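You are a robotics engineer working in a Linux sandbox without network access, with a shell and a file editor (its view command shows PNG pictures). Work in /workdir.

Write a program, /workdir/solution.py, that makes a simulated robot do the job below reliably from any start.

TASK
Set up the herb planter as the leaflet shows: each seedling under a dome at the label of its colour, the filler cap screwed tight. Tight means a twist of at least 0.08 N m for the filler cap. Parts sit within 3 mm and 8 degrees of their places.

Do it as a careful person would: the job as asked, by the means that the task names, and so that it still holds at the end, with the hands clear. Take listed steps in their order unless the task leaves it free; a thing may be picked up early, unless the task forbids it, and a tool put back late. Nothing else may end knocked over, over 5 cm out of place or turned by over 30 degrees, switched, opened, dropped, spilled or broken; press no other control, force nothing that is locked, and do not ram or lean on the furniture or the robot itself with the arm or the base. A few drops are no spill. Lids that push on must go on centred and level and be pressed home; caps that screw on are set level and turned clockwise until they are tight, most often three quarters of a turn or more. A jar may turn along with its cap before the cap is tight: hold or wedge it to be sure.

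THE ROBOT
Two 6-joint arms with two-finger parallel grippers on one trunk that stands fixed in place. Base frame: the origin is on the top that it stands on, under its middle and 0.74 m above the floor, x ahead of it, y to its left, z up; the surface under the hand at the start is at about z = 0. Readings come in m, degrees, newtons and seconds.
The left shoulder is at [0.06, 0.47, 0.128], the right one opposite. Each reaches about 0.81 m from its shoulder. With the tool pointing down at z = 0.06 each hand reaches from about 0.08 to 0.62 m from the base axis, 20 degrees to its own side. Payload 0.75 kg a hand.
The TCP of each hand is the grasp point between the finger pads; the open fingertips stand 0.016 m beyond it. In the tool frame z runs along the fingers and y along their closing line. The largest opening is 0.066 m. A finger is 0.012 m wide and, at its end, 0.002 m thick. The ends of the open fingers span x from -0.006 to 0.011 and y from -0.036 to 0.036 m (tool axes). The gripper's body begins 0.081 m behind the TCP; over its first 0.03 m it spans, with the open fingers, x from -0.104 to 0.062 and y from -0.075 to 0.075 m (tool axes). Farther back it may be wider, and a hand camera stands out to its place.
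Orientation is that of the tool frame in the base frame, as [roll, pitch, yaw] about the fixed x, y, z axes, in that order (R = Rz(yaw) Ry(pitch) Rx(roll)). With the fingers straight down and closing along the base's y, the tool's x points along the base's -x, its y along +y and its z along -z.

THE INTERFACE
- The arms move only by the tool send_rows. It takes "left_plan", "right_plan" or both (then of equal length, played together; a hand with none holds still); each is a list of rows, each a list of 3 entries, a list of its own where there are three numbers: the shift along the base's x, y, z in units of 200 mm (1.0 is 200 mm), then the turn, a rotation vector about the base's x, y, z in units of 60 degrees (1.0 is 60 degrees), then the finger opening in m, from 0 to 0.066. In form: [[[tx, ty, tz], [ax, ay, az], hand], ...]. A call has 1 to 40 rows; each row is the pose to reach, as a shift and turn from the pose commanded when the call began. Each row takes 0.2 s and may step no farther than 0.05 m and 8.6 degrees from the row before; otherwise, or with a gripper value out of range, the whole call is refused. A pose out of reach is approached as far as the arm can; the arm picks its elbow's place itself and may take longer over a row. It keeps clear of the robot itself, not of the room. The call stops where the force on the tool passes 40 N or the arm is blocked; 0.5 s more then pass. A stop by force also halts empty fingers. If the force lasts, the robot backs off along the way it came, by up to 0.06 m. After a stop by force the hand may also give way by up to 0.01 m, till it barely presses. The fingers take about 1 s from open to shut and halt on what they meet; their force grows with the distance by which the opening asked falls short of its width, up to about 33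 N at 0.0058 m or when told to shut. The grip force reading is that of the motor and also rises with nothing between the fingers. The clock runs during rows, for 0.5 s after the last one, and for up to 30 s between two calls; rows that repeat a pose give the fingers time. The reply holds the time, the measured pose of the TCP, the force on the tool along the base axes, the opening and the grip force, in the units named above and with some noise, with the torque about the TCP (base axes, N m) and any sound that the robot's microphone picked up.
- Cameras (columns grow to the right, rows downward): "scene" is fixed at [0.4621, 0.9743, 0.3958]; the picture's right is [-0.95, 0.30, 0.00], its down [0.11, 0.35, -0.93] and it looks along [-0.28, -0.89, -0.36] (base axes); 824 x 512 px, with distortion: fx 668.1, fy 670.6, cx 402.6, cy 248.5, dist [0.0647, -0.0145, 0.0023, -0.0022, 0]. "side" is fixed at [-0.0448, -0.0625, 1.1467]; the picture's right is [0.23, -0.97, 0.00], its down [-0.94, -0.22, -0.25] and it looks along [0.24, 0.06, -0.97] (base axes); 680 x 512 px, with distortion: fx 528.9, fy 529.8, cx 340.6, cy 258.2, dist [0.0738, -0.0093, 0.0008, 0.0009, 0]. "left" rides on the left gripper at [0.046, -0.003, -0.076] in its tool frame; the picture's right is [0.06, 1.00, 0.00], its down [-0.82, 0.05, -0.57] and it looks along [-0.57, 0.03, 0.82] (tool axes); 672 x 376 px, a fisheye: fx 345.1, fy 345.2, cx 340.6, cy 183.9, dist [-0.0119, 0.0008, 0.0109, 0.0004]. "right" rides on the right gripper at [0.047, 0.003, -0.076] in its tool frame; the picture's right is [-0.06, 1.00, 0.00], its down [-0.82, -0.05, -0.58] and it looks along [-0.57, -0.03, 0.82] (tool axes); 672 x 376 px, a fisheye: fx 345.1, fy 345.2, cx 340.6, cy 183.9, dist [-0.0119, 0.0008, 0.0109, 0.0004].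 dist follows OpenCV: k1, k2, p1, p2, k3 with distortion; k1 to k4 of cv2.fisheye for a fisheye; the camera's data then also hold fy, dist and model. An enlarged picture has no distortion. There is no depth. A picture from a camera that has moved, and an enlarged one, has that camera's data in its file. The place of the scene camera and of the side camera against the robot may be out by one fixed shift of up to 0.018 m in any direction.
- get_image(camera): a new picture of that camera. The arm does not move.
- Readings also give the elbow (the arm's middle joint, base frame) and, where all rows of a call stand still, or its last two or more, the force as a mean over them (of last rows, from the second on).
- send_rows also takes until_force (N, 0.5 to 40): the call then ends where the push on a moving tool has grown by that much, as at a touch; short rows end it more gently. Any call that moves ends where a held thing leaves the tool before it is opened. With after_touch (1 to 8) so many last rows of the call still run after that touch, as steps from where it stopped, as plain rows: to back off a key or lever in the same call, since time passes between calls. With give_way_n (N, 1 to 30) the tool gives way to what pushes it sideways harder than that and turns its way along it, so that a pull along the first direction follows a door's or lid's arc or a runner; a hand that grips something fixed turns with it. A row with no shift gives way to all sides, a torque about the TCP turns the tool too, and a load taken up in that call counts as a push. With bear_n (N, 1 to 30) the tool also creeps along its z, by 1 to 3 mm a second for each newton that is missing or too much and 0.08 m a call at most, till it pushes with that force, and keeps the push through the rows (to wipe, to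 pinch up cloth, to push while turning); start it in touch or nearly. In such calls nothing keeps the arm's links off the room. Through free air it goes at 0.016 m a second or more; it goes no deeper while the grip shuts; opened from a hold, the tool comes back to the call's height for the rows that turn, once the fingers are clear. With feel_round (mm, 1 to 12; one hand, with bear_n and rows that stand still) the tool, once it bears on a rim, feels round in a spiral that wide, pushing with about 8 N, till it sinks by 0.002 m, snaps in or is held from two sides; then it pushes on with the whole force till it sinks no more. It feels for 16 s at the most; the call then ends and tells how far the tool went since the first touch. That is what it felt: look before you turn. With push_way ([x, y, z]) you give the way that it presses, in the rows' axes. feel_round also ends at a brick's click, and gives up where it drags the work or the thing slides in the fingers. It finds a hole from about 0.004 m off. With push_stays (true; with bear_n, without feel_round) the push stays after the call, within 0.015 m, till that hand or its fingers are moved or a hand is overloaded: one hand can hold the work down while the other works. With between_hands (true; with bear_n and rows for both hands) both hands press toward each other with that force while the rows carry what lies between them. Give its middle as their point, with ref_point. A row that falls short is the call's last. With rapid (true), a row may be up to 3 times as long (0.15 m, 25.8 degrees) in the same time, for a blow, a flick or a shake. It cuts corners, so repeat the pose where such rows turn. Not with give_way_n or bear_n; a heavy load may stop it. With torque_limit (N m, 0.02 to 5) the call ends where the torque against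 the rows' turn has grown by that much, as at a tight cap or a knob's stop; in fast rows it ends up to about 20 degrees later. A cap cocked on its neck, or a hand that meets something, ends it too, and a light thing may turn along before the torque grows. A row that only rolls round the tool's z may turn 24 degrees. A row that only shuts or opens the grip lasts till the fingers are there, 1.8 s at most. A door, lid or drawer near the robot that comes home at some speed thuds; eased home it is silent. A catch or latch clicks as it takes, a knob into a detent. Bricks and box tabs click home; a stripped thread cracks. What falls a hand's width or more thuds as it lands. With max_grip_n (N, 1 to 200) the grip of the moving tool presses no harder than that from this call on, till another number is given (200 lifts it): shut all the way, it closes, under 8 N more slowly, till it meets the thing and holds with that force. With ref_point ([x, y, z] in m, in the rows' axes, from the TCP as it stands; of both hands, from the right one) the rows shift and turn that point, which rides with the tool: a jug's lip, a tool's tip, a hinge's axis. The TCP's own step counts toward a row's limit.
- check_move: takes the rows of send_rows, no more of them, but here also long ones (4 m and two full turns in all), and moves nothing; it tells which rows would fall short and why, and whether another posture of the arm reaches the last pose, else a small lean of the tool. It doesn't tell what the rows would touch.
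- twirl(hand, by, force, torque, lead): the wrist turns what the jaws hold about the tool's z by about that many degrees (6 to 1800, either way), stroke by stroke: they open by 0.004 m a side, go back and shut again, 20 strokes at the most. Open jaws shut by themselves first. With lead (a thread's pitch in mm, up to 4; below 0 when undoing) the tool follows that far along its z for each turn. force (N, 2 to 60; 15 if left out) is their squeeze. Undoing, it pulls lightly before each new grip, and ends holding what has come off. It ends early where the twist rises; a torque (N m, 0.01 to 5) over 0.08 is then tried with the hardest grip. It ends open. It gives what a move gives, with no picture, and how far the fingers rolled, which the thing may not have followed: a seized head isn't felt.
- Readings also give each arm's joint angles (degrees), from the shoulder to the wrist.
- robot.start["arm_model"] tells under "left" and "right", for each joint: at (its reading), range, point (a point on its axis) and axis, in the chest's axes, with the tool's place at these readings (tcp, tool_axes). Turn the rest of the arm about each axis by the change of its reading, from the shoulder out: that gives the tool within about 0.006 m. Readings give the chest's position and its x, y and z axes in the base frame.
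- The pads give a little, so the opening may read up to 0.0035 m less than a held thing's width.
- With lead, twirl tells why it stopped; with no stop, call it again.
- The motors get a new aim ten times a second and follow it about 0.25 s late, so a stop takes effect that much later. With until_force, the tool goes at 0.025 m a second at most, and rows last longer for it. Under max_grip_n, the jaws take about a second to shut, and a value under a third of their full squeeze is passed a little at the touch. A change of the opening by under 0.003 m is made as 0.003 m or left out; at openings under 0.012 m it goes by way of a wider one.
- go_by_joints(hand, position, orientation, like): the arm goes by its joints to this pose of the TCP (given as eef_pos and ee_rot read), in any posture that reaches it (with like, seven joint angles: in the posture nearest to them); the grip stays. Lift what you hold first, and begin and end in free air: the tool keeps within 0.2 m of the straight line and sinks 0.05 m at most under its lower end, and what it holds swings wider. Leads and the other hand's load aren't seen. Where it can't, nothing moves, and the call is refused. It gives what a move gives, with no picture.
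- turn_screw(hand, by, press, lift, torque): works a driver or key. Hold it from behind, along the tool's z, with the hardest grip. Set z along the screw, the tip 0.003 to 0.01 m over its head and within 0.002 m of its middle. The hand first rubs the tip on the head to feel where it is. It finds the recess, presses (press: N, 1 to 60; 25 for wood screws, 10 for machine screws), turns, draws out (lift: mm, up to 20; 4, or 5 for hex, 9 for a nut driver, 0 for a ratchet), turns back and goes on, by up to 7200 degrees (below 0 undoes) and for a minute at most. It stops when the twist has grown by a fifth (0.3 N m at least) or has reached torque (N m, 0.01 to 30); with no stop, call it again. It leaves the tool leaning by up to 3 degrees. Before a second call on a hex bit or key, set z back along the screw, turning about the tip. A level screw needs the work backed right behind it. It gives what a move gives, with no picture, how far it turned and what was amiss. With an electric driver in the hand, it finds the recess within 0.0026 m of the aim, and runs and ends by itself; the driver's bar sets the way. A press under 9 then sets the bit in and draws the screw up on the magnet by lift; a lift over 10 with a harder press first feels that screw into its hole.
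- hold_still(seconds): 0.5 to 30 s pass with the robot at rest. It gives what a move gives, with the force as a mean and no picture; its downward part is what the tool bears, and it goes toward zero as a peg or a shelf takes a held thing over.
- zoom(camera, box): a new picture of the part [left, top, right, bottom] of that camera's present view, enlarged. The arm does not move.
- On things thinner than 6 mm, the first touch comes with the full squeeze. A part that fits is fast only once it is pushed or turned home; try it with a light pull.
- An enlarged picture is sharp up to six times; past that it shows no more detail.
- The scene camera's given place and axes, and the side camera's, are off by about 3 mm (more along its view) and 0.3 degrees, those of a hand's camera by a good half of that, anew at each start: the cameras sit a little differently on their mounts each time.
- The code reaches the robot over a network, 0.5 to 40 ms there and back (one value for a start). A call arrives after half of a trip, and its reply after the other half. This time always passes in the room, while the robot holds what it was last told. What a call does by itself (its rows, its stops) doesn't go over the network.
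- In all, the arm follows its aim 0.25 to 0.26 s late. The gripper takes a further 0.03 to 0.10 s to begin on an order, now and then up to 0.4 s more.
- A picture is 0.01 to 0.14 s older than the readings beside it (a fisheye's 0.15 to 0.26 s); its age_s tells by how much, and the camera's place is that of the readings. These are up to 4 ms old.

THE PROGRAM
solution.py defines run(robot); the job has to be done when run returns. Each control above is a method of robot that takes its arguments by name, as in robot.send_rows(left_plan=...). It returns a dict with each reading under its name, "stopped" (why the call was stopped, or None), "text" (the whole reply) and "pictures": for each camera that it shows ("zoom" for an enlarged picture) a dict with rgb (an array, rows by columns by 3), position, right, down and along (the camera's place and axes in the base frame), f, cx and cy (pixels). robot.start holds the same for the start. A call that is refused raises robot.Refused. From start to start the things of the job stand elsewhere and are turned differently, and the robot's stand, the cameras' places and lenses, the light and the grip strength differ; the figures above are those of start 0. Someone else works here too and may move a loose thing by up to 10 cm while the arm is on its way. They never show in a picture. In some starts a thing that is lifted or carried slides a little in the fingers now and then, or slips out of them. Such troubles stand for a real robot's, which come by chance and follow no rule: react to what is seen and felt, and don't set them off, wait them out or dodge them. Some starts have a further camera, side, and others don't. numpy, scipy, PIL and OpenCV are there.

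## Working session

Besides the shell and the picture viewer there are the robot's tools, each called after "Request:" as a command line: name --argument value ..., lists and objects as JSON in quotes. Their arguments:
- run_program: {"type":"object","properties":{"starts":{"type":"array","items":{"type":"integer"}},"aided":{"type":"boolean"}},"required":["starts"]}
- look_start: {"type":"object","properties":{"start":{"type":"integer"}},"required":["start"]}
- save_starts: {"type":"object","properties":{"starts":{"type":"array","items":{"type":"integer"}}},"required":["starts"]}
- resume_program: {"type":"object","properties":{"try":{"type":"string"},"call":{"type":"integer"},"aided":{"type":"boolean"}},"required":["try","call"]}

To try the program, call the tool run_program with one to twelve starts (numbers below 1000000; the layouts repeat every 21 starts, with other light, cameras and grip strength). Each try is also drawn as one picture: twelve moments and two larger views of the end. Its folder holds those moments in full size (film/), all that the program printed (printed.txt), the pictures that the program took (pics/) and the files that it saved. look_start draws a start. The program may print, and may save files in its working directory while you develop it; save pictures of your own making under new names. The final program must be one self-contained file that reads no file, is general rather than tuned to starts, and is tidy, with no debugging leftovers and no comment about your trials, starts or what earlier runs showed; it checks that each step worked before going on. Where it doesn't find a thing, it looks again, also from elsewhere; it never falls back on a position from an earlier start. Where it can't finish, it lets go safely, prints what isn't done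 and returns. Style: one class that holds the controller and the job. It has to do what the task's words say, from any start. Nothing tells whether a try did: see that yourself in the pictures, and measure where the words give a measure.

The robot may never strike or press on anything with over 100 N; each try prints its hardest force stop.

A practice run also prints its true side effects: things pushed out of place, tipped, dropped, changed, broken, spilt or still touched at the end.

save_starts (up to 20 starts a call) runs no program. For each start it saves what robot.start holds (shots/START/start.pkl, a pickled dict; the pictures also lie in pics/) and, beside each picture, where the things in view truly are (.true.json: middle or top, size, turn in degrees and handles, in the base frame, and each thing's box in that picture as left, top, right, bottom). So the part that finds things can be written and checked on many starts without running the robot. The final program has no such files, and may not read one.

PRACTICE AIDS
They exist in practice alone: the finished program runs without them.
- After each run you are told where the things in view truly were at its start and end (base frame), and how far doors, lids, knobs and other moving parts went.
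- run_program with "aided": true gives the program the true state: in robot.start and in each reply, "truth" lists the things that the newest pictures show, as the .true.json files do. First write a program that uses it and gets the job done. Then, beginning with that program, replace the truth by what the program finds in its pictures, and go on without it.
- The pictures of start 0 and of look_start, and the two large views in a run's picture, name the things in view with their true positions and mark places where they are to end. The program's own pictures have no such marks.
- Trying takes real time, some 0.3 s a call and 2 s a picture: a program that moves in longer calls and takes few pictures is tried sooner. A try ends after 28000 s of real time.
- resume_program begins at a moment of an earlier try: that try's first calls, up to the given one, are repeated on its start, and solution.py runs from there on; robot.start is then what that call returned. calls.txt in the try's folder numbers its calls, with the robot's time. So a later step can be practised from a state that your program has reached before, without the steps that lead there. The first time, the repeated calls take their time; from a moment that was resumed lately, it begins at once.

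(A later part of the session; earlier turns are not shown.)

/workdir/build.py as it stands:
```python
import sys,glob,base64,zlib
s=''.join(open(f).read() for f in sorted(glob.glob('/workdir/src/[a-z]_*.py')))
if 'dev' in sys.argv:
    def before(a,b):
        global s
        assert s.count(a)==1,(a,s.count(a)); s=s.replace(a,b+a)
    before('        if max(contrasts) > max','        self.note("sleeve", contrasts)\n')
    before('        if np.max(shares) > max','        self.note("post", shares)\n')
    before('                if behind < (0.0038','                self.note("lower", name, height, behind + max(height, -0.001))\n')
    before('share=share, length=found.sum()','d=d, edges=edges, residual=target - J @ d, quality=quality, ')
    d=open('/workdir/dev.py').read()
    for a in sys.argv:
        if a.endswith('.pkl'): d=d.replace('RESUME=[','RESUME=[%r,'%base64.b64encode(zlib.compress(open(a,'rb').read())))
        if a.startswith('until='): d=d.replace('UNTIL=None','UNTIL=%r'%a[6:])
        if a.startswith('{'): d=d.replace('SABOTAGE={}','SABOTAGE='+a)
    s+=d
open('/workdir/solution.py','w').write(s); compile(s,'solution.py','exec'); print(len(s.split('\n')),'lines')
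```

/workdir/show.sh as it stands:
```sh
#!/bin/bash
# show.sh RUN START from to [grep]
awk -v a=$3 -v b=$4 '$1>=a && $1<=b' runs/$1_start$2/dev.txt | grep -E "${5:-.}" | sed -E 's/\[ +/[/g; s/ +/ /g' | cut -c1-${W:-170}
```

```bash
cd /workdir; W=200 ./show.sh 029 100 0 9999 'REPLY|TROUBLE|PLAN|DONE' | cut -c1-200; python3 build.py dev; grep -n '^SABOTAGE\|^RESUME\|^UNTIL' solution.py | cut -c1-80; cat exp/ev.py
```

```text
 54 196 17 PLAN float right lean 0 w 8 z 74 cost 0.0 None
 64 218 32 REPLY None ['heard: thud']
 64 218 32 TROUBLE sabotage
 75 247 62 PLAN float left lean 68 w 8 z 74 cost inf None
 75 247 62 PLAN dome 1 right lean 0 w 14 z 64 cost 0.0 None
 96 294 97 TROUBLE no way to bring the float to its place
 105 326 132 PLAN float right lean -90 w 8 z 45 cost 13.1 ([0.11, -0.21], 97)
 109 346 141 REPLY None ['right hand out of reach, approached as far as the arm can: row 6 (row 6: joint 6 at its end (1 is at the shoulder); short by 0.004 m and 0.0 degrees)']
 109 346 141 TROUBLE the right arm was stopped: out of reach
 110 348 149 PLAN float right lean 75 w 8 z 45 cost 10.2 ([0.5, -0.33], 97)
 130 406 186 PLAN float right lean 45 w 8 z 45 cost 4.5 None
 154 461 219 DONE float [-0.74 0.32 -0.01] [-0.16 -0.21 0.13] {'name': 'level float', 'centre': [0.246, -0.221, 0.053], 'size': [0.024, 0.024, 0.089], 'yaw': 30.0, 'tilt': 0, 'foot_top_z': [0.008, 0.0
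2295 lines
2174:RESUME=[]
2175:UNTIL=None
2176:SABOTAGE={}
import sys,re,glob
run=sys.argv[1]; ks=sys.argv[2:] or [f.split('start')[1] for f in sorted(glob.glob(f'/workdir/runs/{run}_start*'))]
for k in ks:
    out=[]; last=None; rep=0; after=False
    for l in open(f'/workdir/runs/{run}_start{k}/dev.txt'):
        w=l.split()
        if len(w)<4: continue
        if w[3]=='MISSING': after=True
        t=re.sub(r'\[ +','[',' '.join(w[3:])); t=re.sub(r'(-?\d+)\.\d\d(?=[ \]])',r'\1',t)
        if w[3] in('TROUBLE','SABOTAGE','FAILED','WIGGLE') or w[3]=='DROPPED' and w[4]!='to' or w[3]=='FOUND' and after or w[3]=='MISSING' and len(w[4])>2:
            if t=='TROUBLE sabotage': continue
            t=t.replace('TROUBLE ','!').replace('the ','').replace(' is not where it was',' lost').replace('arm was stopped: stopped in row','row').replace('; commanded pose is now measured one','').replace('(readings are from after stop)','')
            if w[3]=='FAILED': m=re.search(r"'centre': (\[.*?\]).*'tilt': (\d+)",l); t=' '.join(w[3:5])+(' %s %s'%m.groups() if m else '')
            if w[3]=='FOUND': t=re.sub(r' yaw.*','',t)
            if t==last: rep+=1; continue
            if rep: out[-1]+=' x%d'%(rep+1)
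            last,rep=t,0; out.append(w[0]+' '+t[:90])
    print('==',k,' | '.join(out)[:int(__import__('os').environ.get('W',1100))])
```

Request:
run_program --starts '[106,107,108,109,110,111,112,113,114,115,116,117]' --aided false

```text
start 106: the program ran to its end; ended at 1234 s after 488 calls; force stops 0; side effects: none; picture: runs/030_start106/film.png
truly, at the start (base frame, m): planter tank middle [0.254, 0.05, 0.035], turned -86.0 degrees; level float middle [0.135, -0.069, 0.045], turned -35.0 degrees; planter deck middle [0.438, 0.067, 0.021], turned -85.0 degrees; planting cup middle [0.178, 0.299, 0.024], turned -86.0 degrees; basil seedling middle [0.368, 0.281, 0.044], turned -96.0 degrees; seedling dome middle [0.3, -0.162, 0.035], turned -3.0 degrees; planting cup middle [0.264, 0.344, 0.024], turned 24.0 degrees; shiso seedling middle [0.388, 0.513, 0.04], turned 109.0 degrees; seedling dome middle [0.227, -0.258, 0.035], turned -90.0 degrees; planting cup middle [0.306, 0.55, 0.024], turned -101.0 degrees; chive seedling middle [0.375, 0.356, 0.044], turned -26.0 degrees; seedling dome middle [0.238, -0.388, 0.035], turned 39.0 degrees; lamp post middle [0.464, -0.325, 0.084], turned -116.0 degrees; lamp hood middle [0.513, 0.475, 0.015], turned -86.0 degrees; filler cap middle [0.468, -0.24, 0.008], turned 89.0 degrees; post holder middle [0.464, -0.325, 0.014], turned -116.0 degrees
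truly, at the end (base frame, m): planter tank middle [0.254, 0.05, 0.035], turned -85.0 degrees; level float middle [0.302, -0.07, 0.053], turned -45.0 degrees; planter deck middle [0.253, 0.049, 0.085], turned -86.0 degrees; planting cup middle [0.249, -0.036, 0.066], turned 117.0 degrees; basil seedling middle [0.236, 0.131, 0.086], turned -137.0 degrees; seedling dome middle [0.249, -0.036, 0.116], turned 16.0 degrees; planting cup middle [0.242, 0.048, 0.066], turned 12.0 degrees; shiso seedling middle [0.242, 0.048, 0.086], turned 38.0 degrees; seedling dome middle [0.235, 0.133, 0.116], turned 140.0 degrees; planting cup middle [0.235, 0.132, 0.066], turned 173.0 degrees; chive seedling middle [0.249, -0.038, 0.086], turned 143.0 degrees; seedling dome middle [0.242, 0.048, 0.116], turned -122.0 degrees; lamp post middle [0.295, 0.053, 0.159], turned -86.0 degrees; lamp hood middle [0.264, 0.051, 0.228], turned -86.0 degrees; filler cap middle [0.285, 0.178, 0.086], turned -94.0 degrees; seedling holder middle [0.375, 0.356, 0.012], turned -96.0 degrees
the cap is not where it was
The planter is set up.
calls 488 real 1220

start 107: the program ran to its end; ended at 1305 s after 508 calls; force stops 0; side effects: none; picture: runs/030_start107/film.png
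truly, at the start (base frame, m): planter tank middle [0.185, 0.01, 0.035], turned -90.0 degrees; level float middle [0.503, -0.29, 0.045], turned 100.0 degrees; planter deck middle [0.424, -0.035, 0.021], turned -80.0 degrees; planting cup middle [0.27, 0.453, 0.024], turned -95.0 degrees; basil seedling middle [0.366, 0.168, 0.04], turned -104.0 degrees; seedling dome middle [0.248, -0.188, 0.035], turned -87.0 degrees; planting cup middle [0.079, 0.306, 0.024], turned 133.0 degrees; shiso seedling middle [0.372, 0.392, 0.044], turned -50.0 degrees; seedling dome middle [0.211, -0.274, 0.035], turned -5.0 degrees; planting cup middle [0.17, 0.292, 0.024], turned -84.0 degrees; chive seedling middle [0.378, 0.317, 0.044], turned -15.0 degrees; seedling dome middle [0.147, -0.355, 0.035], turned 49.0 degrees; lamp post middle [0.33, -0.413, 0.084], turned -123.0 degrees; lamp hood middle [0.518, 0.417, 0.015], turned -88.0 degrees; filler cap middle [0.35, -0.25, 0.008], turned -124.0 degrees; post holder middle [0.33, -0.413, 0.014], turned -123.0 degrees
truly, at the end (base frame, m): planter tank middle [0.185, 0.01, 0.035], turned -90.0 degrees; level float middle [0.223, -0.114, 0.053], turned 144.0 degrees; planter deck middle [0.184, 0.009, 0.085], turned -90.0 degrees; planting cup middle [0.172, -0.076, 0.066], turned -36.0 degrees; basil seedling middle [0.174, 0.093, 0.086], turned -130.0 degrees; seedling dome middle [0.172, 0.009, 0.116], turned -73.0 degrees; planting cup middle [0.172, 0.009, 0.066], turned 163.0 degrees; shiso seedling middle [0.172, 0.01, 0.086], turned -111.0 degrees; seedling dome middle [0.174, 0.094, 0.116], turned 175.0 degrees; planting cup middle [0.173, 0.094, 0.066], turned -99.0 degrees; chive seedling middle [0.171, -0.077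, 0.086], turned 75.0 degrees; seedling dome middle [0.172, -0.077, 0.116], turned 64.0 degrees; lamp post middle [0.226, 0.01, 0.159], turned 90.0 degrees; lamp hood middle [0.195, 0.01, 0.228], turned -90.0 degrees; filler cap middle [0.226, 0.135, 0.086], turned -110.0 degrees; post holder middle [0.33, -0.413, 0.014], turned -123.0 degrees
the fingers met something at the deck
The planter is set up.
calls 508 real 1238

start 108: the program ran to its end; ended at 1385 s after 534 calls; force stops 0; side effects: none; picture: runs/030_start108/film.png
truly, at the start (base frame, m): planter tank middle [0.284, -0.068, 0.035], turned -93.0 degrees; level float middle [0.435, -0.293, 0.045], turned 37.0 degrees; planter deck middle [0.45, -0.05, 0.021], turned -92.0 degrees; planting cup middle [0.089, 0.112, 0.024], turned 129.0 degrees; basil seedling middle [0.174, 0.103, 0.04], turned 98.0 degrees; seedling dome middle [0.114, -0.246, 0.035], turned 17.0 degrees; planting cup middle [0.223, 0.18, 0.024], turned -98.0 degrees; shiso seedling middle [0.339, 0.363, 0.044], turned -50.0 degrees; seedling dome middle [0.248, -0.347, 0.035], turned 170.0 degrees; planting cup middle [0.214, 0.391, 0.024], turned 125.0 degrees; chive seedling middle [0.346, 0.288, 0.044], turned -15.0 degrees; seedling dome middle [0.22, -0.463, 0.035], turned 149.0 degrees; lamp post middle [0.449, -0.389, 0.084], turned -74.0 degrees; lamp hood middle [0.561, 0.314, 0.015], turned 2.0 degrees; filler cap middle [0.352, -0.32, 0.008], turned 59.0 degrees; seedling holder middle [0.346, 0.288, 0.012], turned -85.0 degrees
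truly, at the end (base frame, m): planter tank middle [0.285, -0.07, 0.035], turned -93.0 degrees; level float middle [0.316, -0.196, 0.053], turned 20.0 degrees; planter deck middle [0.284, -0.07, 0.085], turned -93.0 degrees; planting cup middle [0.268, -0.154, 0.066], turned 111.0 degrees; basil seedling middle [0.278, 0.015, 0.086], turned 109.0 degrees; seedling dome middle [0.268, -0.153, 0.116], turned -1.0 degrees; planting cup middle [0.272, -0.07, 0.066], turned 94.0 degrees; shiso seedling middle [0.273, -0.071, 0.086], turned 113.0 degrees; seedling dome middle [0.278, 0.016, 0.116], turned 62.0 degrees; planting cup middle [0.277, 0.015, 0.066], turned 92.0 degrees; chive seedling middle [0.269, -0.153, 0.086], turned -79.0 degrees; seedling dome middle [0.272, -0.071, 0.116], turned -154.0 degrees; lamp post middle [0.326, -0.072, 0.159], turned 87.0 degrees; lamp hood middle [0.295, -0.07, 0.228], turned -93.0 degrees; filler cap middle [0.333, 0.053, 0.086], turned 101.0 degrees; seedling holder middle [0.345, 0.287, 0.012], turned -85.0 degrees
the cup 3 is not where it was
The planter is set up.
calls 534 real 1307

start 109: the program ran to its end; ended at 1151 s after 460 calls; force stops 0; side effects: none; picture: runs/030_start109/film.png
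truly, at the start (base frame, m): planter tank middle [0.175, -0.021, 0.035], turned 106.0 degrees; level float middle [0.447, -0.395, 0.045], turned -35.0 degrees; planter deck middle [0.401, -0.071, 0.021], turned -87.0 degrees; planting cup middle [0.117, 0.22, 0.024], turned -64.0 degrees; basil seedling middle [0.338, 0.149, 0.044], turned -93.0 degrees; seedling dome middle [0.215, -0.247, 0.035], turned 33.0 degrees; planting cup middle [0.155, 0.361, 0.024], turned 86.0 degrees; shiso seedling middle [0.445, 0.328, 0.04], turned 164.0 degrees; seedling dome middle [0.303, -0.311, 0.035], turned 84.0 degrees; planting cup middle [0.227, 0.275, 0.024], turned -76.0 degrees; chive seedling middle [0.342, 0.224, 0.044], turned -23.0 degrees; seedling dome middle [0.208, -0.373, 0.035], turned 152.0 degrees; lamp post middle [0.341, -0.514, 0.084], turned -55.0 degrees; lamp hood middle [0.567, 0.302, 0.015], turned 85.0 degrees; filler cap middle [0.384, -0.385, 0.008], turned -162.0 degrees; post holder middle [0.341, -0.514, 0.014], turned -55.0 degrees
truly, at the end (base frame, m): planter tank middle [0.175, -0.021, 0.035], turned 106.0 degrees; level float middle [0.103, 0.087, 0.053], turned -109.0 degrees; planter deck middle [0.176, -0.022, 0.085], turned 106.0 degrees; planting cup middle [0.187, -0.019, 0.066], turned -17.0 degrees; basil seedling middle [0.211, -0.102, 0.086], turned 75.0 degrees; seedling dome middle [0.187, -0.02, 0.116], turned 49.0 degrees; planting cup middle [0.163, 0.062, 0.066], turned 59.0 degrees; shiso seedling middle [0.188, -0.021, 0.086], turned 106.0 degrees; seedling dome middle [0.162, 0.062, 0.116], turned -19.0 degrees; planting cup middle [0.211, -0.101, 0.066], turned 45.0 degrees; chive seedling middle [0.163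, 0.061, 0.086], turned -50.0 degrees; seedling dome middle [0.211, -0.102, 0.116], turned -162.0 degrees; lamp post middle [0.135, -0.033, 0.159], turned 106.0 degrees; lamp hood middle [0.165, -0.024, 0.228], turned 106.0 degrees; filler cap middle [0.171, -0.154, 0.086], turned 79.0 degrees; post holder middle [0.341, -0.514, 0.014], turned -55.0 degrees
the deck is not where it was
The planter is set up.
calls 460 real 1140

start 110: the program ran to its end; ended at 1207 s after 483 calls; force stops 0; side effects: none; picture: runs/030_start110/film.png
truly, at the start (base frame, m): planter tank middle [0.207, 0.088, 0.035], turned -83.0 degrees; level float middle [0.288, -0.206, 0.045], turned -47.0 degrees; planter deck middle [0.41, -0.026, 0.021], turned -97.0 degrees; planting cup middle [0.101, 0.309, 0.024], turned -108.0 degrees; basil seedling middle [0.325, 0.326, 0.044], turned -87.0 degrees; seedling dome middle [0.169, -0.218, 0.035], turned -4.0 degrees; planting cup middle [0.23, 0.369, 0.024], turned -111.0 degrees; shiso seedling middle [0.317, 0.476, 0.044], turned -52.0 degrees; seedling dome middle [0.059, -0.323, 0.035], turned 33.0 degrees; planting cup middle [0.21, 0.525, 0.024], turned -58.0 degrees; chive seedling middle [0.321, 0.401, 0.044], turned -17.0 degrees; seedling dome middle [0.289, -0.347, 0.035], turned 88.0 degrees; lamp post middle [0.394, -0.319, 0.084], turned -103.0 degrees; lamp hood middle [0.434, 0.285, 0.015], turned -96.0 degrees; filler cap middle [0.25, -0.13, 0.008], turned -165.0 degrees; post holder middle [0.394, -0.319, 0.014], turned -103.0 degrees
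truly, at the end (base frame, m): planter tank middle [0.207, 0.088, 0.035], turned -83.0 degrees; level float middle [0.261, -0.03, 0.053], turned -25.0 degrees; planter deck middle [0.207, 0.088, 0.085], turned -83.0 degrees; planting cup middle [0.205, 0.002, 0.066], turned -101.0 degrees; basil seedling middle [0.185, 0.171, 0.086], turned -125.0 degrees; seedling dome middle [0.206, 0.002, 0.116], turned -12.0 degrees; planting cup middle [0.185, 0.171, 0.066], turned -149.0 degrees; shiso seedling middle [0.194, 0.086, 0.086], turned -120.0 degrees; seedling dome middle [0.195, 0.087, 0.116], turned 174.0 degrees; planting cup middle [0.194, 0.086, 0.066], turned -97.0 degrees; chive seedling middle [0.206, 0.0, 0.086], turned -70.0 degrees; seedling dome middle [0.185, 0.171, 0.116], turned -115.0 degrees; lamp post middle [0.249, 0.093, 0.159], turned 97.0 degrees; lamp hood middle [0.217, 0.089, 0.227], turned -83.0 degrees; filler cap middle [0.233, 0.218, 0.086], turned -68.0 degrees; seedling holder middle [0.321, 0.401, 0.012], turned -87.0 degrees
The planter is set up.
calls 483 real 1183

start 111: the program ran to its end; ended at 1343 s after 520 calls; force stops 0; side effects: none; picture: runs/030_start111/film.png
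truly, at the start (base frame, m): planter tank middle [0.26, 0.03, 0.035], turned -83.0 degrees; level float middle [0.418, -0.129, 0.045], turned 155.0 degrees; planter deck middle [0.432, 0.066, 0.021], turned -87.0 degrees; planting cup middle [0.209, 0.294, 0.024], turned 22.0 degrees; basil seedling middle [0.337, 0.303, 0.044], turned -90.0 degrees; seedling dome middle [0.305, -0.201, 0.035], turned 1.0 degrees; planting cup middle [0.086, 0.339, 0.024], turned 105.0 degrees; shiso seedling middle [0.418, 0.549, 0.04], turned 53.0 degrees; seedling dome middle [0.049, -0.125, 0.035], turned -95.0 degrees; planting cup middle [0.271, 0.554, 0.024], turned 92.0 degrees; chive seedling middle [0.337, 0.378, 0.044], turned -20.0 degrees; seedling dome middle [0.281, -0.303, 0.035], turned 166.0 degrees; lamp post middle [0.392, -0.332, 0.084], turned -76.0 degrees; lamp hood middle [0.544, 0.384, 0.015], turned -11.0 degrees; filler cap middle [0.445, -0.22, 0.008], turned -3.0 degrees; post holder middle [0.392, -0.332, 0.014], turned -76.0 degrees
truly, at the end (base frame, m): planter tank middle [0.26, 0.029, 0.035], turned -84.0 degrees; level float middle [0.313, -0.09, 0.053], turned 161.0 degrees; planter deck middle [0.26, 0.029, 0.085], turned -84.0 degrees; planting cup middle [0.238, 0.111, 0.066], turned -2.0 degrees; basil seedling middle [0.238, 0.111, 0.086], turned -129.0 degrees; seedling dome middle [0.257, -0.057, 0.116], turned 22.0 degrees; planting cup middle [0.248, 0.027, 0.066], turned 156.0 degrees; shiso seedling middle [0.248, 0.025, 0.086], turned -30.0 degrees; seedling dome middle [0.248, 0.028, 0.116], turned 121.0 degrees; planting cup middle [0.257, -0.057, 0.066], turned -143.0 degrees; chive seedling middle [0.257, -0.059, 0.086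], turned 76.0 degrees; seedling dome middle [0.238, 0.112, 0.116], turned 11.0 degrees; lamp post middle [0.301, 0.033, 0.159], turned 96.0 degrees; lamp hood middle [0.27, 0.03, 0.228], turned -84.0 degrees; filler cap middle [0.286, 0.158, 0.086], turned -87.0 degrees; seedling holder middle [0.337, 0.378, 0.012], turned -90.0 degrees
The planter is set up.
calls 520 real 1274

start 112: the program ran to its end; ended at 1338 s after 513 calls; force stops 0; side effects: none; picture: runs/030_start112/film.png
truly, at the start (base frame, m): planter tank middle [0.189, -0.105, 0.035], turned -80.0 degrees; level float middle [0.337, -0.444, 0.045], turned -82.0 degrees; planter deck middle [0.426, -0.158, 0.021], turned -88.0 degrees; planting cup middle [0.286, 0.144, 0.024], turned -95.0 degrees; basil seedling middle [0.361, 0.046, 0.04], turned -32.0 degrees; seedling dome middle [0.175, -0.339, 0.035], turned -55.0 degrees; planting cup middle [0.216, 0.367, 0.024], turned -15.0 degrees; shiso seedling middle [0.258, 0.268, 0.04], turned 15.0 degrees; seedling dome middle [0.242, -0.45, 0.035], turned -2.0 degrees; planting cup middle [0.465, 0.041, 0.024], turned -92.0 degrees; chive seedling middle [0.149, 0.225, 0.04], turned -68.0 degrees; seedling dome middle [0.206, -0.591, 0.035], turned 162.0 degrees; lamp post middle [0.352, -0.51, 0.084], turned -87.0 degrees; lamp hood middle [0.55, 0.276, 0.015], turned 8.0 degrees; filler cap middle [0.401, -0.378, 0.008], turned 6.0 degrees; seedling holder middle [0.36, 0.224, 0.012], turned -90.0 degrees
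truly, at the end (base frame, m): planter tank middle [0.189, -0.105, 0.035], turned -80.0 degrees; level float middle [0.25, -0.219, 0.053], turned 18.0 degrees; planter deck middle [0.189, -0.105, 0.085], turned -80.0 degrees; planting cup middle [0.177, -0.108, 0.066], turned 110.0 degrees; basil seedling middle [0.163, -0.025, 0.086], turned -52.0 degrees; seedling dome middle [0.163, -0.024, 0.116], turned -30.0 degrees; planting cup middle [0.163, -0.024, 0.066], turned -65.0 degrees; shiso seedling middle [0.179, -0.109, 0.086], turned -170.0 degrees; seedling dome middle [0.178, -0.108, 0.116], turned 68.0 degrees; planting cup middle [0.192, -0.191, 0.066], turned 99.0 degrees; chive seedling middle [0.192, -0.19, 0.086], turned -13.0 degrees; seedling dome middle [0.191, -0.191, 0.116], turned -98.0 degrees; lamp post middle [0.23, -0.098, 0.159], turned 100.0 degrees; lamp hood middle [0.199, -0.104, 0.228], turned -80.0 degrees; filler cap middle [0.207, 0.026, 0.086], turned 162.0 degrees; post holder middle [0.352, -0.51, 0.014], turned -87.0 degrees
the cap is not where it was
the post does not go home
The planter is set up.
calls 513 real 1232

start 113: the program ran to its end; ended at 1252 s after 509 calls; force stops 0; side effects: none; picture: runs/030_start113/film.png
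truly, at the start (base frame, m): planter tank middle [0.193, 0.01, 0.035], turned -71.0 degrees; level float middle [0.326, -0.294, 0.045], turned -144.0 degrees; planter deck middle [0.417, 0.016, 0.021], turned -93.0 degrees; planting cup middle [0.14, 0.237, 0.024], turned 118.0 degrees; basil seedling middle [0.376, 0.266, 0.044], turned -92.0 degrees; seedling dome middle [0.233, -0.239, 0.035], turned -84.0 degrees; planting cup middle [0.166, 0.332, 0.024], turned 19.0 degrees; shiso seedling middle [0.326, 0.501, 0.04], turned 160.0 degrees; seedling dome middle [0.043, -0.292, 0.035], turned 76.0 degrees; planting cup middle [0.273, 0.241, 0.024], turned -115.0 degrees; chive seedling middle [0.378, 0.341, 0.044], turned -22.0 degrees; seedling dome middle [0.366, -0.43, 0.035], turned 169.0 degrees; lamp post middle [0.463, -0.343, 0.084], turned -73.0 degrees; lamp hood middle [0.562, 0.316, 0.015], turned -168.0 degrees; filler cap middle [0.394, -0.23, 0.008], turned -59.0 degrees; planter leaflet middle [0.644, 0.01, 0.133], turned -88.0 degrees
truly, at the end (base frame, m): planter tank middle [0.193, 0.008, 0.035], turned -71.0 degrees; level float middle [0.27, -0.098, 0.053], turned -111.0 degrees; planter deck middle [0.193, 0.007, 0.085], turned -71.0 degrees; planting cup middle [0.182, 0.003, 0.066], turned 78.0 degrees; basil seedling middle [0.154, 0.082, 0.086], turned -134.0 degrees; seedling dome middle [0.182, 0.002, 0.116], turned -66.0 degrees; planting cup middle [0.21, -0.077, 0.066], turned 156.0 degrees; shiso seedling middle [0.183, 0.002, 0.086], turned 59.0 degrees; seedling dome middle [0.211, -0.078, 0.116], turned 35.0 degrees; planting cup middle [0.155, 0.083, 0.066], turned -142.0 degrees; chive seedling middle [0.211,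 -0.078, 0.086], turned 101.0 degrees; seedling dome middle [0.154, 0.084, 0.116], turned 97.0 degrees; lamp post middle [0.233, 0.021, 0.159], turned 109.0 degrees; lamp hood middle [0.203, 0.012, 0.228], turned -71.0 degrees; filler cap middle [0.192, 0.14, 0.086], turned 4.0 degrees; seedling holder middle [0.378, 0.341, 0.012], turned -92.0 degrees
the hood cannot be set down from this grip
The planter is set up.
calls 509 real 1203

start 114: the program ran to its end; ended at 1984 s after 747 calls; force stops 0; side effects: none; picture: runs/030_start114/film.png
truly, at the start (base frame, m): planter tank middle [0.241, -0.072, 0.035], turned -101.0 degrees; level float middle [0.362, -0.439, 0.045], turned 142.0 degrees; planter deck middle [0.422, -0.158, 0.021], turned -91.0 degrees; planting cup middle [0.192, 0.223, 0.024], turned -145.0 degrees; basil seedling middle [0.475, 0.084, 0.04], turned -54.0 degrees; seedling dome middle [0.108, -0.305, 0.035], turned -176.0 degrees; planting cup middle [0.271, 0.401, 0.024], turned 74.0 degrees; shiso seedling middle [0.34, 0.3, 0.044], turned -62.0 degrees; seedling dome middle [0.292, -0.345, 0.035], turned -149.0 degrees; planting cup middle [0.081, 0.32, 0.024], turned -164.0 degrees; chive seedling middle [0.33, 0.225, 0.044], turned -27.0 degrees; seedling dome middle [0.245, -0.491, 0.035], turned -10.0 degrees; lamp post middle [0.459, -0.473, 0.084], turned -70.0 degrees; lamp hood middle [0.469, 0.283, 0.015], turned 90.0 degrees; filler cap middle [0.413, -0.367, 0.008], turned -116.0 degrees; seedling holder middle [0.33, 0.225, 0.012], turned -97.0 degrees
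truly, at the end (base frame, m): planter tank middle [0.241, -0.072, 0.035], turned -101.0 degrees; level float middle [0.255, -0.202, 0.053], turned 176.0 degrees; planter deck middle [0.241, -0.072, 0.085], turned -101.0 degrees; planting cup middle [0.229, -0.07, 0.066], turned 54.0 degrees; basil seedling middle [0.244, 0.015, 0.086], turned -7.0 degrees; seedling dome middle [0.212, -0.153, 0.116], turned 173.0 degrees; planting cup middle [0.246, 0.014, 0.066], turned 16.0 degrees; shiso seedling middle [0.23, -0.071, 0.086], turned 84.0 degrees; seedling dome middle [0.246, 0.015, 0.116], turned 95.0 degrees; planting cup middle [0.213, -0.153, 0.066], turned 49.0 degrees; chive seedling middle [0.213, -0.155, 0.086], turned 141.0 degrees; seedling dome middle [0.23, -0.069, 0.116], turned 54.0 degrees; lamp post middle [0.284, -0.081, 0.159], turned -101.0 degrees; lamp hood middle [0.405, -0.198, 0.015], turned 46.0 degrees; filler cap middle [0.306, 0.044, 0.086], turned -38.0 degrees; post holder middle [0.46, -0.473, 0.014], turned -70.0 degrees
the hood does not go home
the tank is not where it was
the hood does not go home
the hood cannot be lined up with its seat
the hood does not go home
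Not done: hood
calls 747 real 1942

start 115: the program ran to its end; ended at 1365 s after 526 calls; force stops 0; side effects: none; picture: runs/030_start115/film.png
truly, at the start (base frame, m): planter tank middle [0.271, -0.09, 0.035], turned -91.0 degrees; level float middle [0.357, -0.327, 0.045], turned 176.0 degrees; planter deck middle [0.446, -0.114, 0.021], turned -94.0 degrees; planting cup middle [0.145, 0.073, 0.024], turned 155.0 degrees; basil seedling middle [0.36, 0.149, 0.044], turned -90.0 degrees; seedling dome middle [0.279, -0.304, 0.035], turned -94.0 degrees; planting cup middle [0.274, 0.156, 0.024], turned 2.0 degrees; shiso seedling middle [0.409, 0.377, 0.04], turned -85.0 degrees; seedling dome middle [0.132, -0.269, 0.035], turned -113.0 degrees; planting cup middle [0.075, 0.228, 0.024], turned -93.0 degrees; chive seedling middle [0.27, 0.26, 0.04], turned -151.0 degrees; seedling dome middle [0.249, -0.408, 0.035], turned 13.0 degrees; lamp post middle [0.48, -0.474, 0.084], turned -101.0 degrees; lamp hood middle [0.471, 0.218, 0.015], turned 91.0 degrees; filler cap middle [0.373, -0.395, 0.008], turned 16.0 degrees; seedling holder middle [0.36, 0.224, 0.012], turned -90.0 degrees
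truly, at the end (base frame, m): planter tank middle [0.271, -0.09, 0.035], turned -91.0 degrees; level float middle [0.308, -0.215, 0.053], turned -171.0 degrees; planter deck middle [0.272, -0.09, 0.085], turned -91.0 degrees; planting cup middle [0.259, -0.175, 0.066], turned -103.0 degrees; basil seedling middle [0.261, -0.005, 0.086], turned -107.0 degrees; seedling dome middle [0.26, -0.09, 0.116], turned -66.0 degrees; planting cup middle [0.26, -0.091, 0.066], turned 166.0 degrees; shiso seedling middle [0.26, -0.091, 0.086], turned 62.0 degrees; seedling dome middle [0.259, -0.174, 0.116], turned -63.0 degrees; planting cup middle [0.261, -0.005, 0.066], turned -65.0 degrees; chive seedling middle [0.259, -0.174, 0.086], turned 162.0 degrees; seedling dome middle [0.262, -0.005, 0.116], turned -64.0 degrees; lamp post middle [0.314, -0.091, 0.159], turned -91.0 degrees; lamp hood middle [0.282, -0.09, 0.228], turned -91.0 degrees; filler cap middle [0.315, 0.035, 0.086], turned 88.0 degrees; post holder middle [0.478, -0.474, 0.014], turned -101.0 degrees
the dome 3 is not where it was
The planter is set up.
calls 526 real 1233

start 116: the program ran to its end; ended at 1342 s after 523 calls; force stops 0; side effects: none; picture: runs/030_start116/film.png
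truly, at the start (base frame, m): planter tank middle [0.286, 0.014, 0.035], turned -90.0 degrees; level float middle [0.075, -0.279, 0.045], turned 97.0 degrees; planter deck middle [0.445, -0.016, 0.021], turned -95.0 degrees; planting cup middle [0.166, 0.128, 0.024], turned -27.0 degrees; basil seedling middle [0.294, 0.235, 0.04], turned 9.0 degrees; seedling dome middle [0.108, -0.202, 0.035], turned 68.0 degrees; planting cup middle [0.199, 0.278, 0.024], turned 40.0 degrees; shiso seedling middle [0.371, 0.503, 0.04], turned -58.0 degrees; seedling dome middle [0.26, -0.214, 0.035], turned 88.0 degrees; planting cup middle [0.213, 0.484, 0.024], turned -156.0 degrees; chive seedling middle [0.378, 0.316, 0.044], turned -22.0 degrees; seedling dome middle [0.279, -0.422, 0.035], turned 175.0 degrees; lamp post middle [0.486, -0.341, 0.084], turned -90.0 degrees; lamp hood middle [0.488, 0.372, 0.015], turned -92.0 degrees; filler cap middle [0.285, -0.298, 0.008], turned 148.0 degrees; seedling holder middle [0.378, 0.316, 0.012], turned -92.0 degrees
truly, at the end (base frame, m): planter tank middle [0.287, 0.014, 0.035], turned -90.0 degrees; level float middle [0.326, -0.11, 0.053], turned 68.0 degrees; planter deck middle [0.287, 0.014, 0.085], turned -90.0 degrees; planting cup middle [0.275, -0.072, 0.066], turned -162.0 degrees; basil seedling middle [0.276, 0.097, 0.086], turned -6.0 degrees; seedling dome middle [0.277, 0.099, 0.116], turned -111.0 degrees; planting cup middle [0.276, 0.098, 0.066], turned 41.0 degrees; shiso seedling middle [0.276, 0.012, 0.086], turned -118.0 degrees; seedling dome middle [0.276, 0.014, 0.116], turned -122.0 degrees; planting cup middle [0.275, 0.014, 0.066], turned -156.0 degrees; chive seedling middle [0.276,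 -0.071, 0.086], turned 100.0 degrees; seedling dome middle [0.275, -0.071, 0.116], turned -140.0 degrees; lamp post middle [0.329, 0.013, 0.159], turned 90.0 degrees; lamp hood middle [0.297, 0.013, 0.228], turned -90.0 degrees; filler cap middle [0.328, 0.139, 0.086], turned 42.0 degrees; seedling holder middle [0.378, 0.316, 0.012], turned -92.0 degrees
The planter is set up.
calls 523 real 1239

start 117: the program ran to its end; ended at 1197 s after 467 calls; force stops 0; side effects: none; picture: runs/030_start117/film.png
truly, at the start (base frame, m): planter tank middle [0.232, -0.067, 0.035], turned 93.0 degrees; level float middle [0.328, -0.253, 0.045], turned 31.0 degrees; planter deck middle [0.402, -0.055, 0.021], turned 90.0 degrees; planting cup middle [0.054, 0.187, 0.024], turned 149.0 degrees; basil seedling middle [0.376, 0.176, 0.044], turned -90.0 degrees; seedling dome middle [0.219, -0.286, 0.035], turned -27.0 degrees; planting cup middle [0.075, 0.087, 0.024], turned 28.0 degrees; shiso seedling middle [0.169, 0.361, 0.04], turned -115.0 degrees; seedling dome middle [0.317, -0.331, 0.035], turned -155.0 degrees; planting cup middle [0.153, 0.219, 0.024], turned 69.0 degrees; chive seedling middle [0.376, 0.251, 0.044], turned -20.0 degrees; seedling dome middle [0.236, -0.434, 0.035], turned 168.0 degrees; lamp post middle [0.38, -0.491, 0.084], turned -106.0 degrees; lamp hood middle [0.633, 0.259, 0.015], turned -96.0 degrees; filler cap middle [0.449, -0.391, 0.008], turned 89.0 degrees; seedling holder middle [0.376, 0.251, 0.012], turned -90.0 degrees
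truly, at the end (base frame, m): planter tank middle [0.232, -0.067, 0.035], turned 93.0 degrees; level float middle [0.187, 0.055, 0.053], turned -147.0 degrees; planter deck middle [0.233, -0.066, 0.085], turned 93.0 degrees; planting cup middle [0.25, -0.151, 0.066], turned -13.0 degrees; basil seedling middle [0.25, -0.153, 0.086], turned 107.0 degrees; seedling dome middle [0.245, -0.067, 0.116], turned -77.0 degrees; planting cup middle [0.241, 0.019, 0.066], turned 46.0 degrees; shiso seedling middle [0.246, -0.067, 0.086], turned 67.0 degrees; seedling dome middle [0.25, -0.151, 0.116], turned -122.0 degrees; planting cup middle [0.245, -0.066, 0.066], turned -63.0 degrees; chive seedling middle [0.241, 0.018, 0.086], turned -48.0 degrees; seedling dome middle [0.241, 0.02, 0.116], turned 20.0 degrees; lamp post middle [0.191, -0.068, 0.159], turned -87.0 degrees; lamp hood middle [0.222, -0.067, 0.227], turned 93.0 degrees; filler cap middle [0.198, -0.194, 0.086], turned -13.0 degrees; post holder middle [0.38, -0.491, 0.014], turned -106.0 degrees
the dome 2 is not where it was
The planter is set up.
calls 467 real 1130
```

```bash
cd /workdir; python3 exp/ev.py 030 | cut -c1-600; n=$(grep 'STATE before post' runs/030_start114/dev.txt | awk '{print $1}'); W=175 ./show.sh 030 114 $n $((n+95)) ' post | hood |PLAN|OVER|lower|TROUBLE|doubt|WIGGLE|DONE| deck |grip ' | cut -d' ' -f2,5- | cut -c1-150
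```

```text
== 106 43 MISSING ['leaflet', 'sleeve', 'post'] | 141 !cap lost | 149 FOUND fallen cap [95 -34 0] | 436 WIGGLE post 0.9000 | 473 WIGGLE hood 0.9000 | 474 WIGGLE hood 1.8000
== 107 44 MISSING ['cup 3', 'sleeve', 'post'] | 82 FOUND cup 3 [278 451 0] | 121 !fingers met something at deck | 493 WIGGLE hood 0.9000 | 494 WIGGLE hood 1.8000
== 108 44 MISSING ['sleeve', 'post'] | 242 !cup 3 lost | 246 FOUND cup 3 [138 50 0]
== 109 44 MISSING ['sleeve', 'post'] | 70 WIGGLE float 0.9000 | 81 !deck lost
== 110 44 MISSING ['sleeve', 'post']
== 111 44 MISSING ['cup 3', 'sleeve', 'post'] | 82 FOUND cup 3 [273 552 -0] | 147 WIGGLE deck 0.9000 | 148 WIGGLE deck 1.8000 | 473 WIGGLE post 0.9000 | 474 WIGGLE post 1.8000
== 112 45 MISSING ['sleeve', 'post'] | 115 !cap lost | 117 FOUND cap [354 -404 -0] | 428 WIGGLE post 0.9000 | 429 WIGGLE post 1.8000 | 431 !post does not go home
== 113 45 MISSING ['sleeve', 'post'] | 341 WIGGLE yellow 0.9000 | 342 WIGGLE yellow 1.8000 | 442 WIGGLE post 0.9000 x2 | 464 !hood cannot be set down from this grip
== 114 45 MISSING ['sleeve', 'post'] | 131 WIGGLE cap 0.9000 | 472 WIGGLE hood 0.9000 x2 | 506 WIGGLE hood 1.8000 | 508 !hood does not go home | 520 WIGGLE hood 0.9000 | 521 WIGGLE hood 1.8000 | 523 WIGGLE hood 0.9000 | 524 WIGGLE hood 1.8000 | 526 !hood does not go home | 536 !tank lost | 581 WIGGLE hood 0.9000 | 582 WIGGLE hood 1.8000 | 584 WIGGLE hood 0.9000 | 585 WIGGLE hood 1.8000 | 587 !hood does not go home | 608 WIGGLE hood 0.9000 | 609 WIGGLE hood 1.8000 | 611 WIGGLE hood 0.9000 | 612 WIGGLE hood 1.8000 | 614 !hood does not go home | 630 !hood cannot be lined up with its seat | 647 WI
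== 115 44 MISSING ['cup 3', 'sleeve', 'post'] | 60 FOUND cup 3 [140 70 -0] | 146 WIGGLE cap 0.9000 | 415 !dome 3 lost | 417 FOUND dome 3 [176 -323 -0]
== 116 45 MISSING ['cup 3', 'sleeve', 'post'] | 61 FOUND cup 3 [164 130 -0] | 124 WIGGLE deck 0.9000 | 474 WIGGLE post 0.9000
== 117 44 MISSING ['sleeve', 'post'] | 336 !dome 2 lost | 338 FOUND dome 2 [154 -336 -0]
397 deck True sh 0.91 len 262 shown 0.50 chi 0.8 d [0.19 0.47 0.35] [0.07 0.11 0.03] 
397 DONE dome 3 [-0.20 0.19 -0.04] [0.31 0.03 0.05] None
397 STATE before post 397
397 PLAN post right lean 0 w 20 z 137 cost 0.2 None
399 post True sh 0.97 len 92 shown 0.87 chi 1.8 d [-0.55 -0.42 1.04] [-0.26 0.08 -0.07] 
400 grip right 0.0400 width 41.9
402 post True sh 0.93 len 104 shown 0.87 chi 1.7 d [-0.39 -0.56 1.11] [-0.30 0.12 -0.09] 
406 grip right 0.0000 width 18.8
410 deck True sh 0.96 len 108 shown 0.21 chi 0.2 d [-0.06 -0.28 0.09] [-0.13 -0.02 0.00] 
410 post True sh 0.87 len 124 shown 0.90 chi 3.4 d [0.66 -0.03 -1.69] [0.03 -0.17 0.39] 
412 deck True sh 0.96 len 110 shown 0.21 chi 0.7 d [0.06 -0.25 0.21] [0.19 0.02 0.04] 
412 post True sh 0.88 len 123 shown 0.90 chi 2.7 d [0.29 -0.10 -0.85] [-0.13 -0.03 -0.32] 
412 doubt deck post 0.36
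412 doubt deck post 0.36
415 OVER post deck [-0.40 0.74 28.27 0.09 0.00 -0.10] | 
416 lower post 0.0217 0.0200
417 lower post 0.0135 0.0131
418 lower post 0.0052 0.0052
419 lower post -0.0030 0.0014
420 grip right 0.0400 width 39.9
422 grip right 0.0660 width 65.7
423 deck True sh 0.98 len 99 shown 0.20 chi 0.3 d [0.39 0.06 0.21] [0.01 -0.03 -0.01] 
423 post True sh 0.92 len 87 shown 0.86 chi 1.1 d [0.25 0.64 1.16] [0.49 -0.09 -0.47] 
423 DONE post [-0.08 -0.08 0.14] [0.09 0.08 -0.25] None
423 STATE before hood 423
423 PLAN hood left lean 0 w 26 z 20 cost 2.4 ([0.14, 0.06], 0)
426 hood True sh 0.99 len 187 shown 0.58 chi 1.1 d [0.20 0.04 0.36] [-0.06 0.04 -0.09] 
427 grip left 0.0460 width 45.9
429 hood True sh 0.99 len 170 shown 0.47 chi 1.1 d [0.20 0.23 0.13] [0.02 0.09 0.01] 
431 grip left 0.0000 width 25.1
436 deck True sh 1.00 len 42 shown 0.04 chi 1.7 d [-0.38 -0.43 -0.04] [-0.09 0.12 0.09] 
436 hood True sh 0.92 len 114 shown 0.30 chi 2.0 d [-0.52 -0.50 0.38] [0.17 -0.10 0.21] 
438 deck True sh 0.89 len 23 shown 0.02 chi 6.9 d [0.99 0.55 0.11] [0.06 -0.18 -0.06] 
438 hood True sh 0.68 len 84 shown 0.30 chi 14.6 d [0.89 -0.39 -0.01] [0.18 -0.09 -0.01] 
439 OVER hood table [0.36 0.17 3.03 0.14 -0.06 -0.11] | 
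440 lower hood -0.0030 -0.0002
441 grip left 0.0460 width 46.2
443 grip left 0.0660 width 66.0
444 deck True sh 0.83 len 28 shown 0.03 chi 0.9 d [-0.11 -0.28 -0.03] [-0.04 0.13 -0.01] 
444 hood True sh 0.73 len 136 shown 0.57 chi 0.5 d [1.24 -0.19 -0.26] [-0.05 -0.07 -0.07] 
444 PLAN hood right lean 0 w 26 z 20 cost 0.4 None
449 hood True sh 0.72 len 129 shown 0.54 chi 0.5 d [-0.33 0.17 0.37] [0.04 0.05 0.04] 
449 deck True sh 0.93 len 50 shown 0.05 chi 0.8 d [-0.18 -0.21 -0.01] [0.08 0.12 -0.09] 
450 grip right 0.0460 width 45.9
452 hood True sh 0.65 len 98 shown 0.41 chi 2.7 d [0.08 -0.51 -0.01] [-0.20 -0.09 0.05] 
452 deck True sh 0.96 len 43 shown 0.04 chi 0.8 d [0.02 -0.42 -0.08] [0.02 0.07 -0.15] 
456 grip right 0.0000 width 25.1
459 post True sh 0.81 len 13 shown 0.56 chi 1.0 d [0.63 -0.74 -0.04] [-0.30 0.06 -0.16] 
459 hood True sh 0.92 len 109 shown 0.29 chi 3.1 d [-0.74 -0.42 0.88] [0.32 -0.38 0.43] 
461 deck True sh 1.00 len 16 shown 0.03 chi 0.9 d [0.66 0.02 -0.08] [-0.02 0.02 -0.12] 
461 post True sh 0.94 len 17 shown 0.55 chi 2.2 d [0.50 -1.18 -0.03] [-0.45 0.08 -0.19] 
461 hood True sh 0.88 len 105 shown 0.29 chi 7.4 d [0.27 -0.55 0.06] [0.22 -0.04 0.07] 
461 doubt post hood 0.50
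464 post True sh 0.71 len 10 shown 0.15 chi 10.7 d [2.75 -1.08 0.12] [0.07 0.29 -0.25] 
464 hood True sh 0.92 len 80 shown 0.36 chi 4.1 d [-1.04 0.70 -1.27] [-0.15 0.51 -0.03] 
465 post True sh 0.57 len 12 shown 0.10 chi 0.1 d [-0.01 0.14 -0.01] [-0.01 0.07 -0.07] 
465 hood True sh 0.94 len 77 shown 0.19 chi 16.5 d [-1.62 0.04 0.86] [0.20 -0.00 -0.44] 
465 doubt post hood 0.56
465 doubt post hood 0.56
468 OVER hood post [0.36 0.04 30.08 0.06 0.02 -0.02] | 
469 lower hood 0.0210 0.0201
470 lower hood 0.0130 0.0129
471 lower hood 0.0050 0.0046
472 lower hood -0.0030 0.0016
472 WIGGLE hood 0.9000
473 lower hood -0.0030 0.0013
474 grip right 0.0460 width 46.2
476 grip right 0.0660 width 66.0
477 deck True sh 0.87 len 28 shown 0.07 chi 1.2 d [-0.75 0.44 0.18] [0.04 0.10 0.39] 
477 post True sh 0.66 len 21 shown 0.69 chi 12.0 d [-0.11 0.20 -0.06] [1.10 4.12 0.10] 
477 hood True sh 0.96 len 143 shown 0.46 chi 185.0 d [-9.50 -0.17 0.78] [3.01 -3.76 0.58] 
477 PLAN hood right lean 0 w 26 z 20 cost 0.3 None
481 deck True sh 0.92 len 27 shown 0.07 chi 2.2 d [-0.79 0.67 0.31] [-0.01 0.18 0.29] 
481 post True sh 0.65 len 19 shown 0.71 chi 15.8 d [-0.36 -0.60 -0.12] [0.95 0.14 0.17] 
481 hood True sh 0.97 len 148 shown 0.47 chi 1.1 d [-0.12 0.32 -0.16] [-0.02 0.05 0.07] 
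482 grip right 0.0460 width 45.9
484 deck True sh 0.97 len 24 shown 0.05 chi 2.5 d [0.15 1.03 0.01] [-0.02 -0.08 0.29] 
484 post False sh 0.49 len 18 shown 0.69 chi 5.4 d [-0.31 0.07 -0.12] [0.53 0.31 0.46] 
484 hood True sh 0.94 len 118 shown 0.35 chi 1.6 d [-0.24 -0.20 -0.44] [0.05 -0.02 0.07] 
486 grip right 0.0000 width 25.1
489 deck True sh 0.89 len 13 shown 0.03 chi 0.0 d [0.01 -0.14 0.03] [-0.01 -0.00 -0.01] 
489 post True sh 0.95 len 16 shown 0.54 chi 1.6 d [0.42 -0.30 -0.04] [-0.41 -0.01 -0.10] 
489 hood True sh 0.87 len 104 shown 0.28 chi 1.6 d [0.04 -0.59 -0.01] [-0.15 -0.63 0.36] 
491 deck True sh 0.88 len 12 shown 0.03 chi 0.1 d [0.01 -0.03 0.04] [-0.00 -0.01 0.15] 
491 post True sh 0.92 len 16 shown 0.52 chi 0.8 d [0.22 -0.06 0.00] [-0.21 0.04 -0.05] 
491 hood True sh 0.84 len 100 shown 0.28 chi 1.1 d [-0.04 -0.20 0.07] [0.02 -0.22 0.16] 
491 doubt post hood 0.51
```

```bash
cd /workdir && ls runs | tail -5 && wc -l src/*.py && cat show.sh && ls runs/030_start114 | head -30
```

```text
030_start113
030_start114
030_start115
030_start116
030_start117
   142 src/a_geom.py
   267 src/b_parts.py
   224 src/c_vision.py
   145 src/d_arm.py
   159 src/e_ways.py
   555 src/f_planter.py
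   669 src/g_job.py
  2161 total
#!/bin/bash
# show.sh RUN START from to [grep]
awk -v a=$3 -v b=$4 '$1>=a && $1<=b' runs/$1_start$2/dev.txt | grep -E "${5:-.}" | sed -E 's/\[ +/[/g; s/ +/ /g' | cut -c1-${W:-170}
calls.txt
dev.txt
film
film.png
log.pkl
pics
printed.txt
solution.py
state_0045.pkl
state_0076.pkl
state_0109.pkl
state_0190.pkl
state_0213.pkl
state_0233.pkl
state_0256.pkl
state_0276.pkl
state_0302.pkl
state_0331.pkl
state_0356.pkl
state_0378.pkl
state_0397.pkl
state_0423.pkl
v
```

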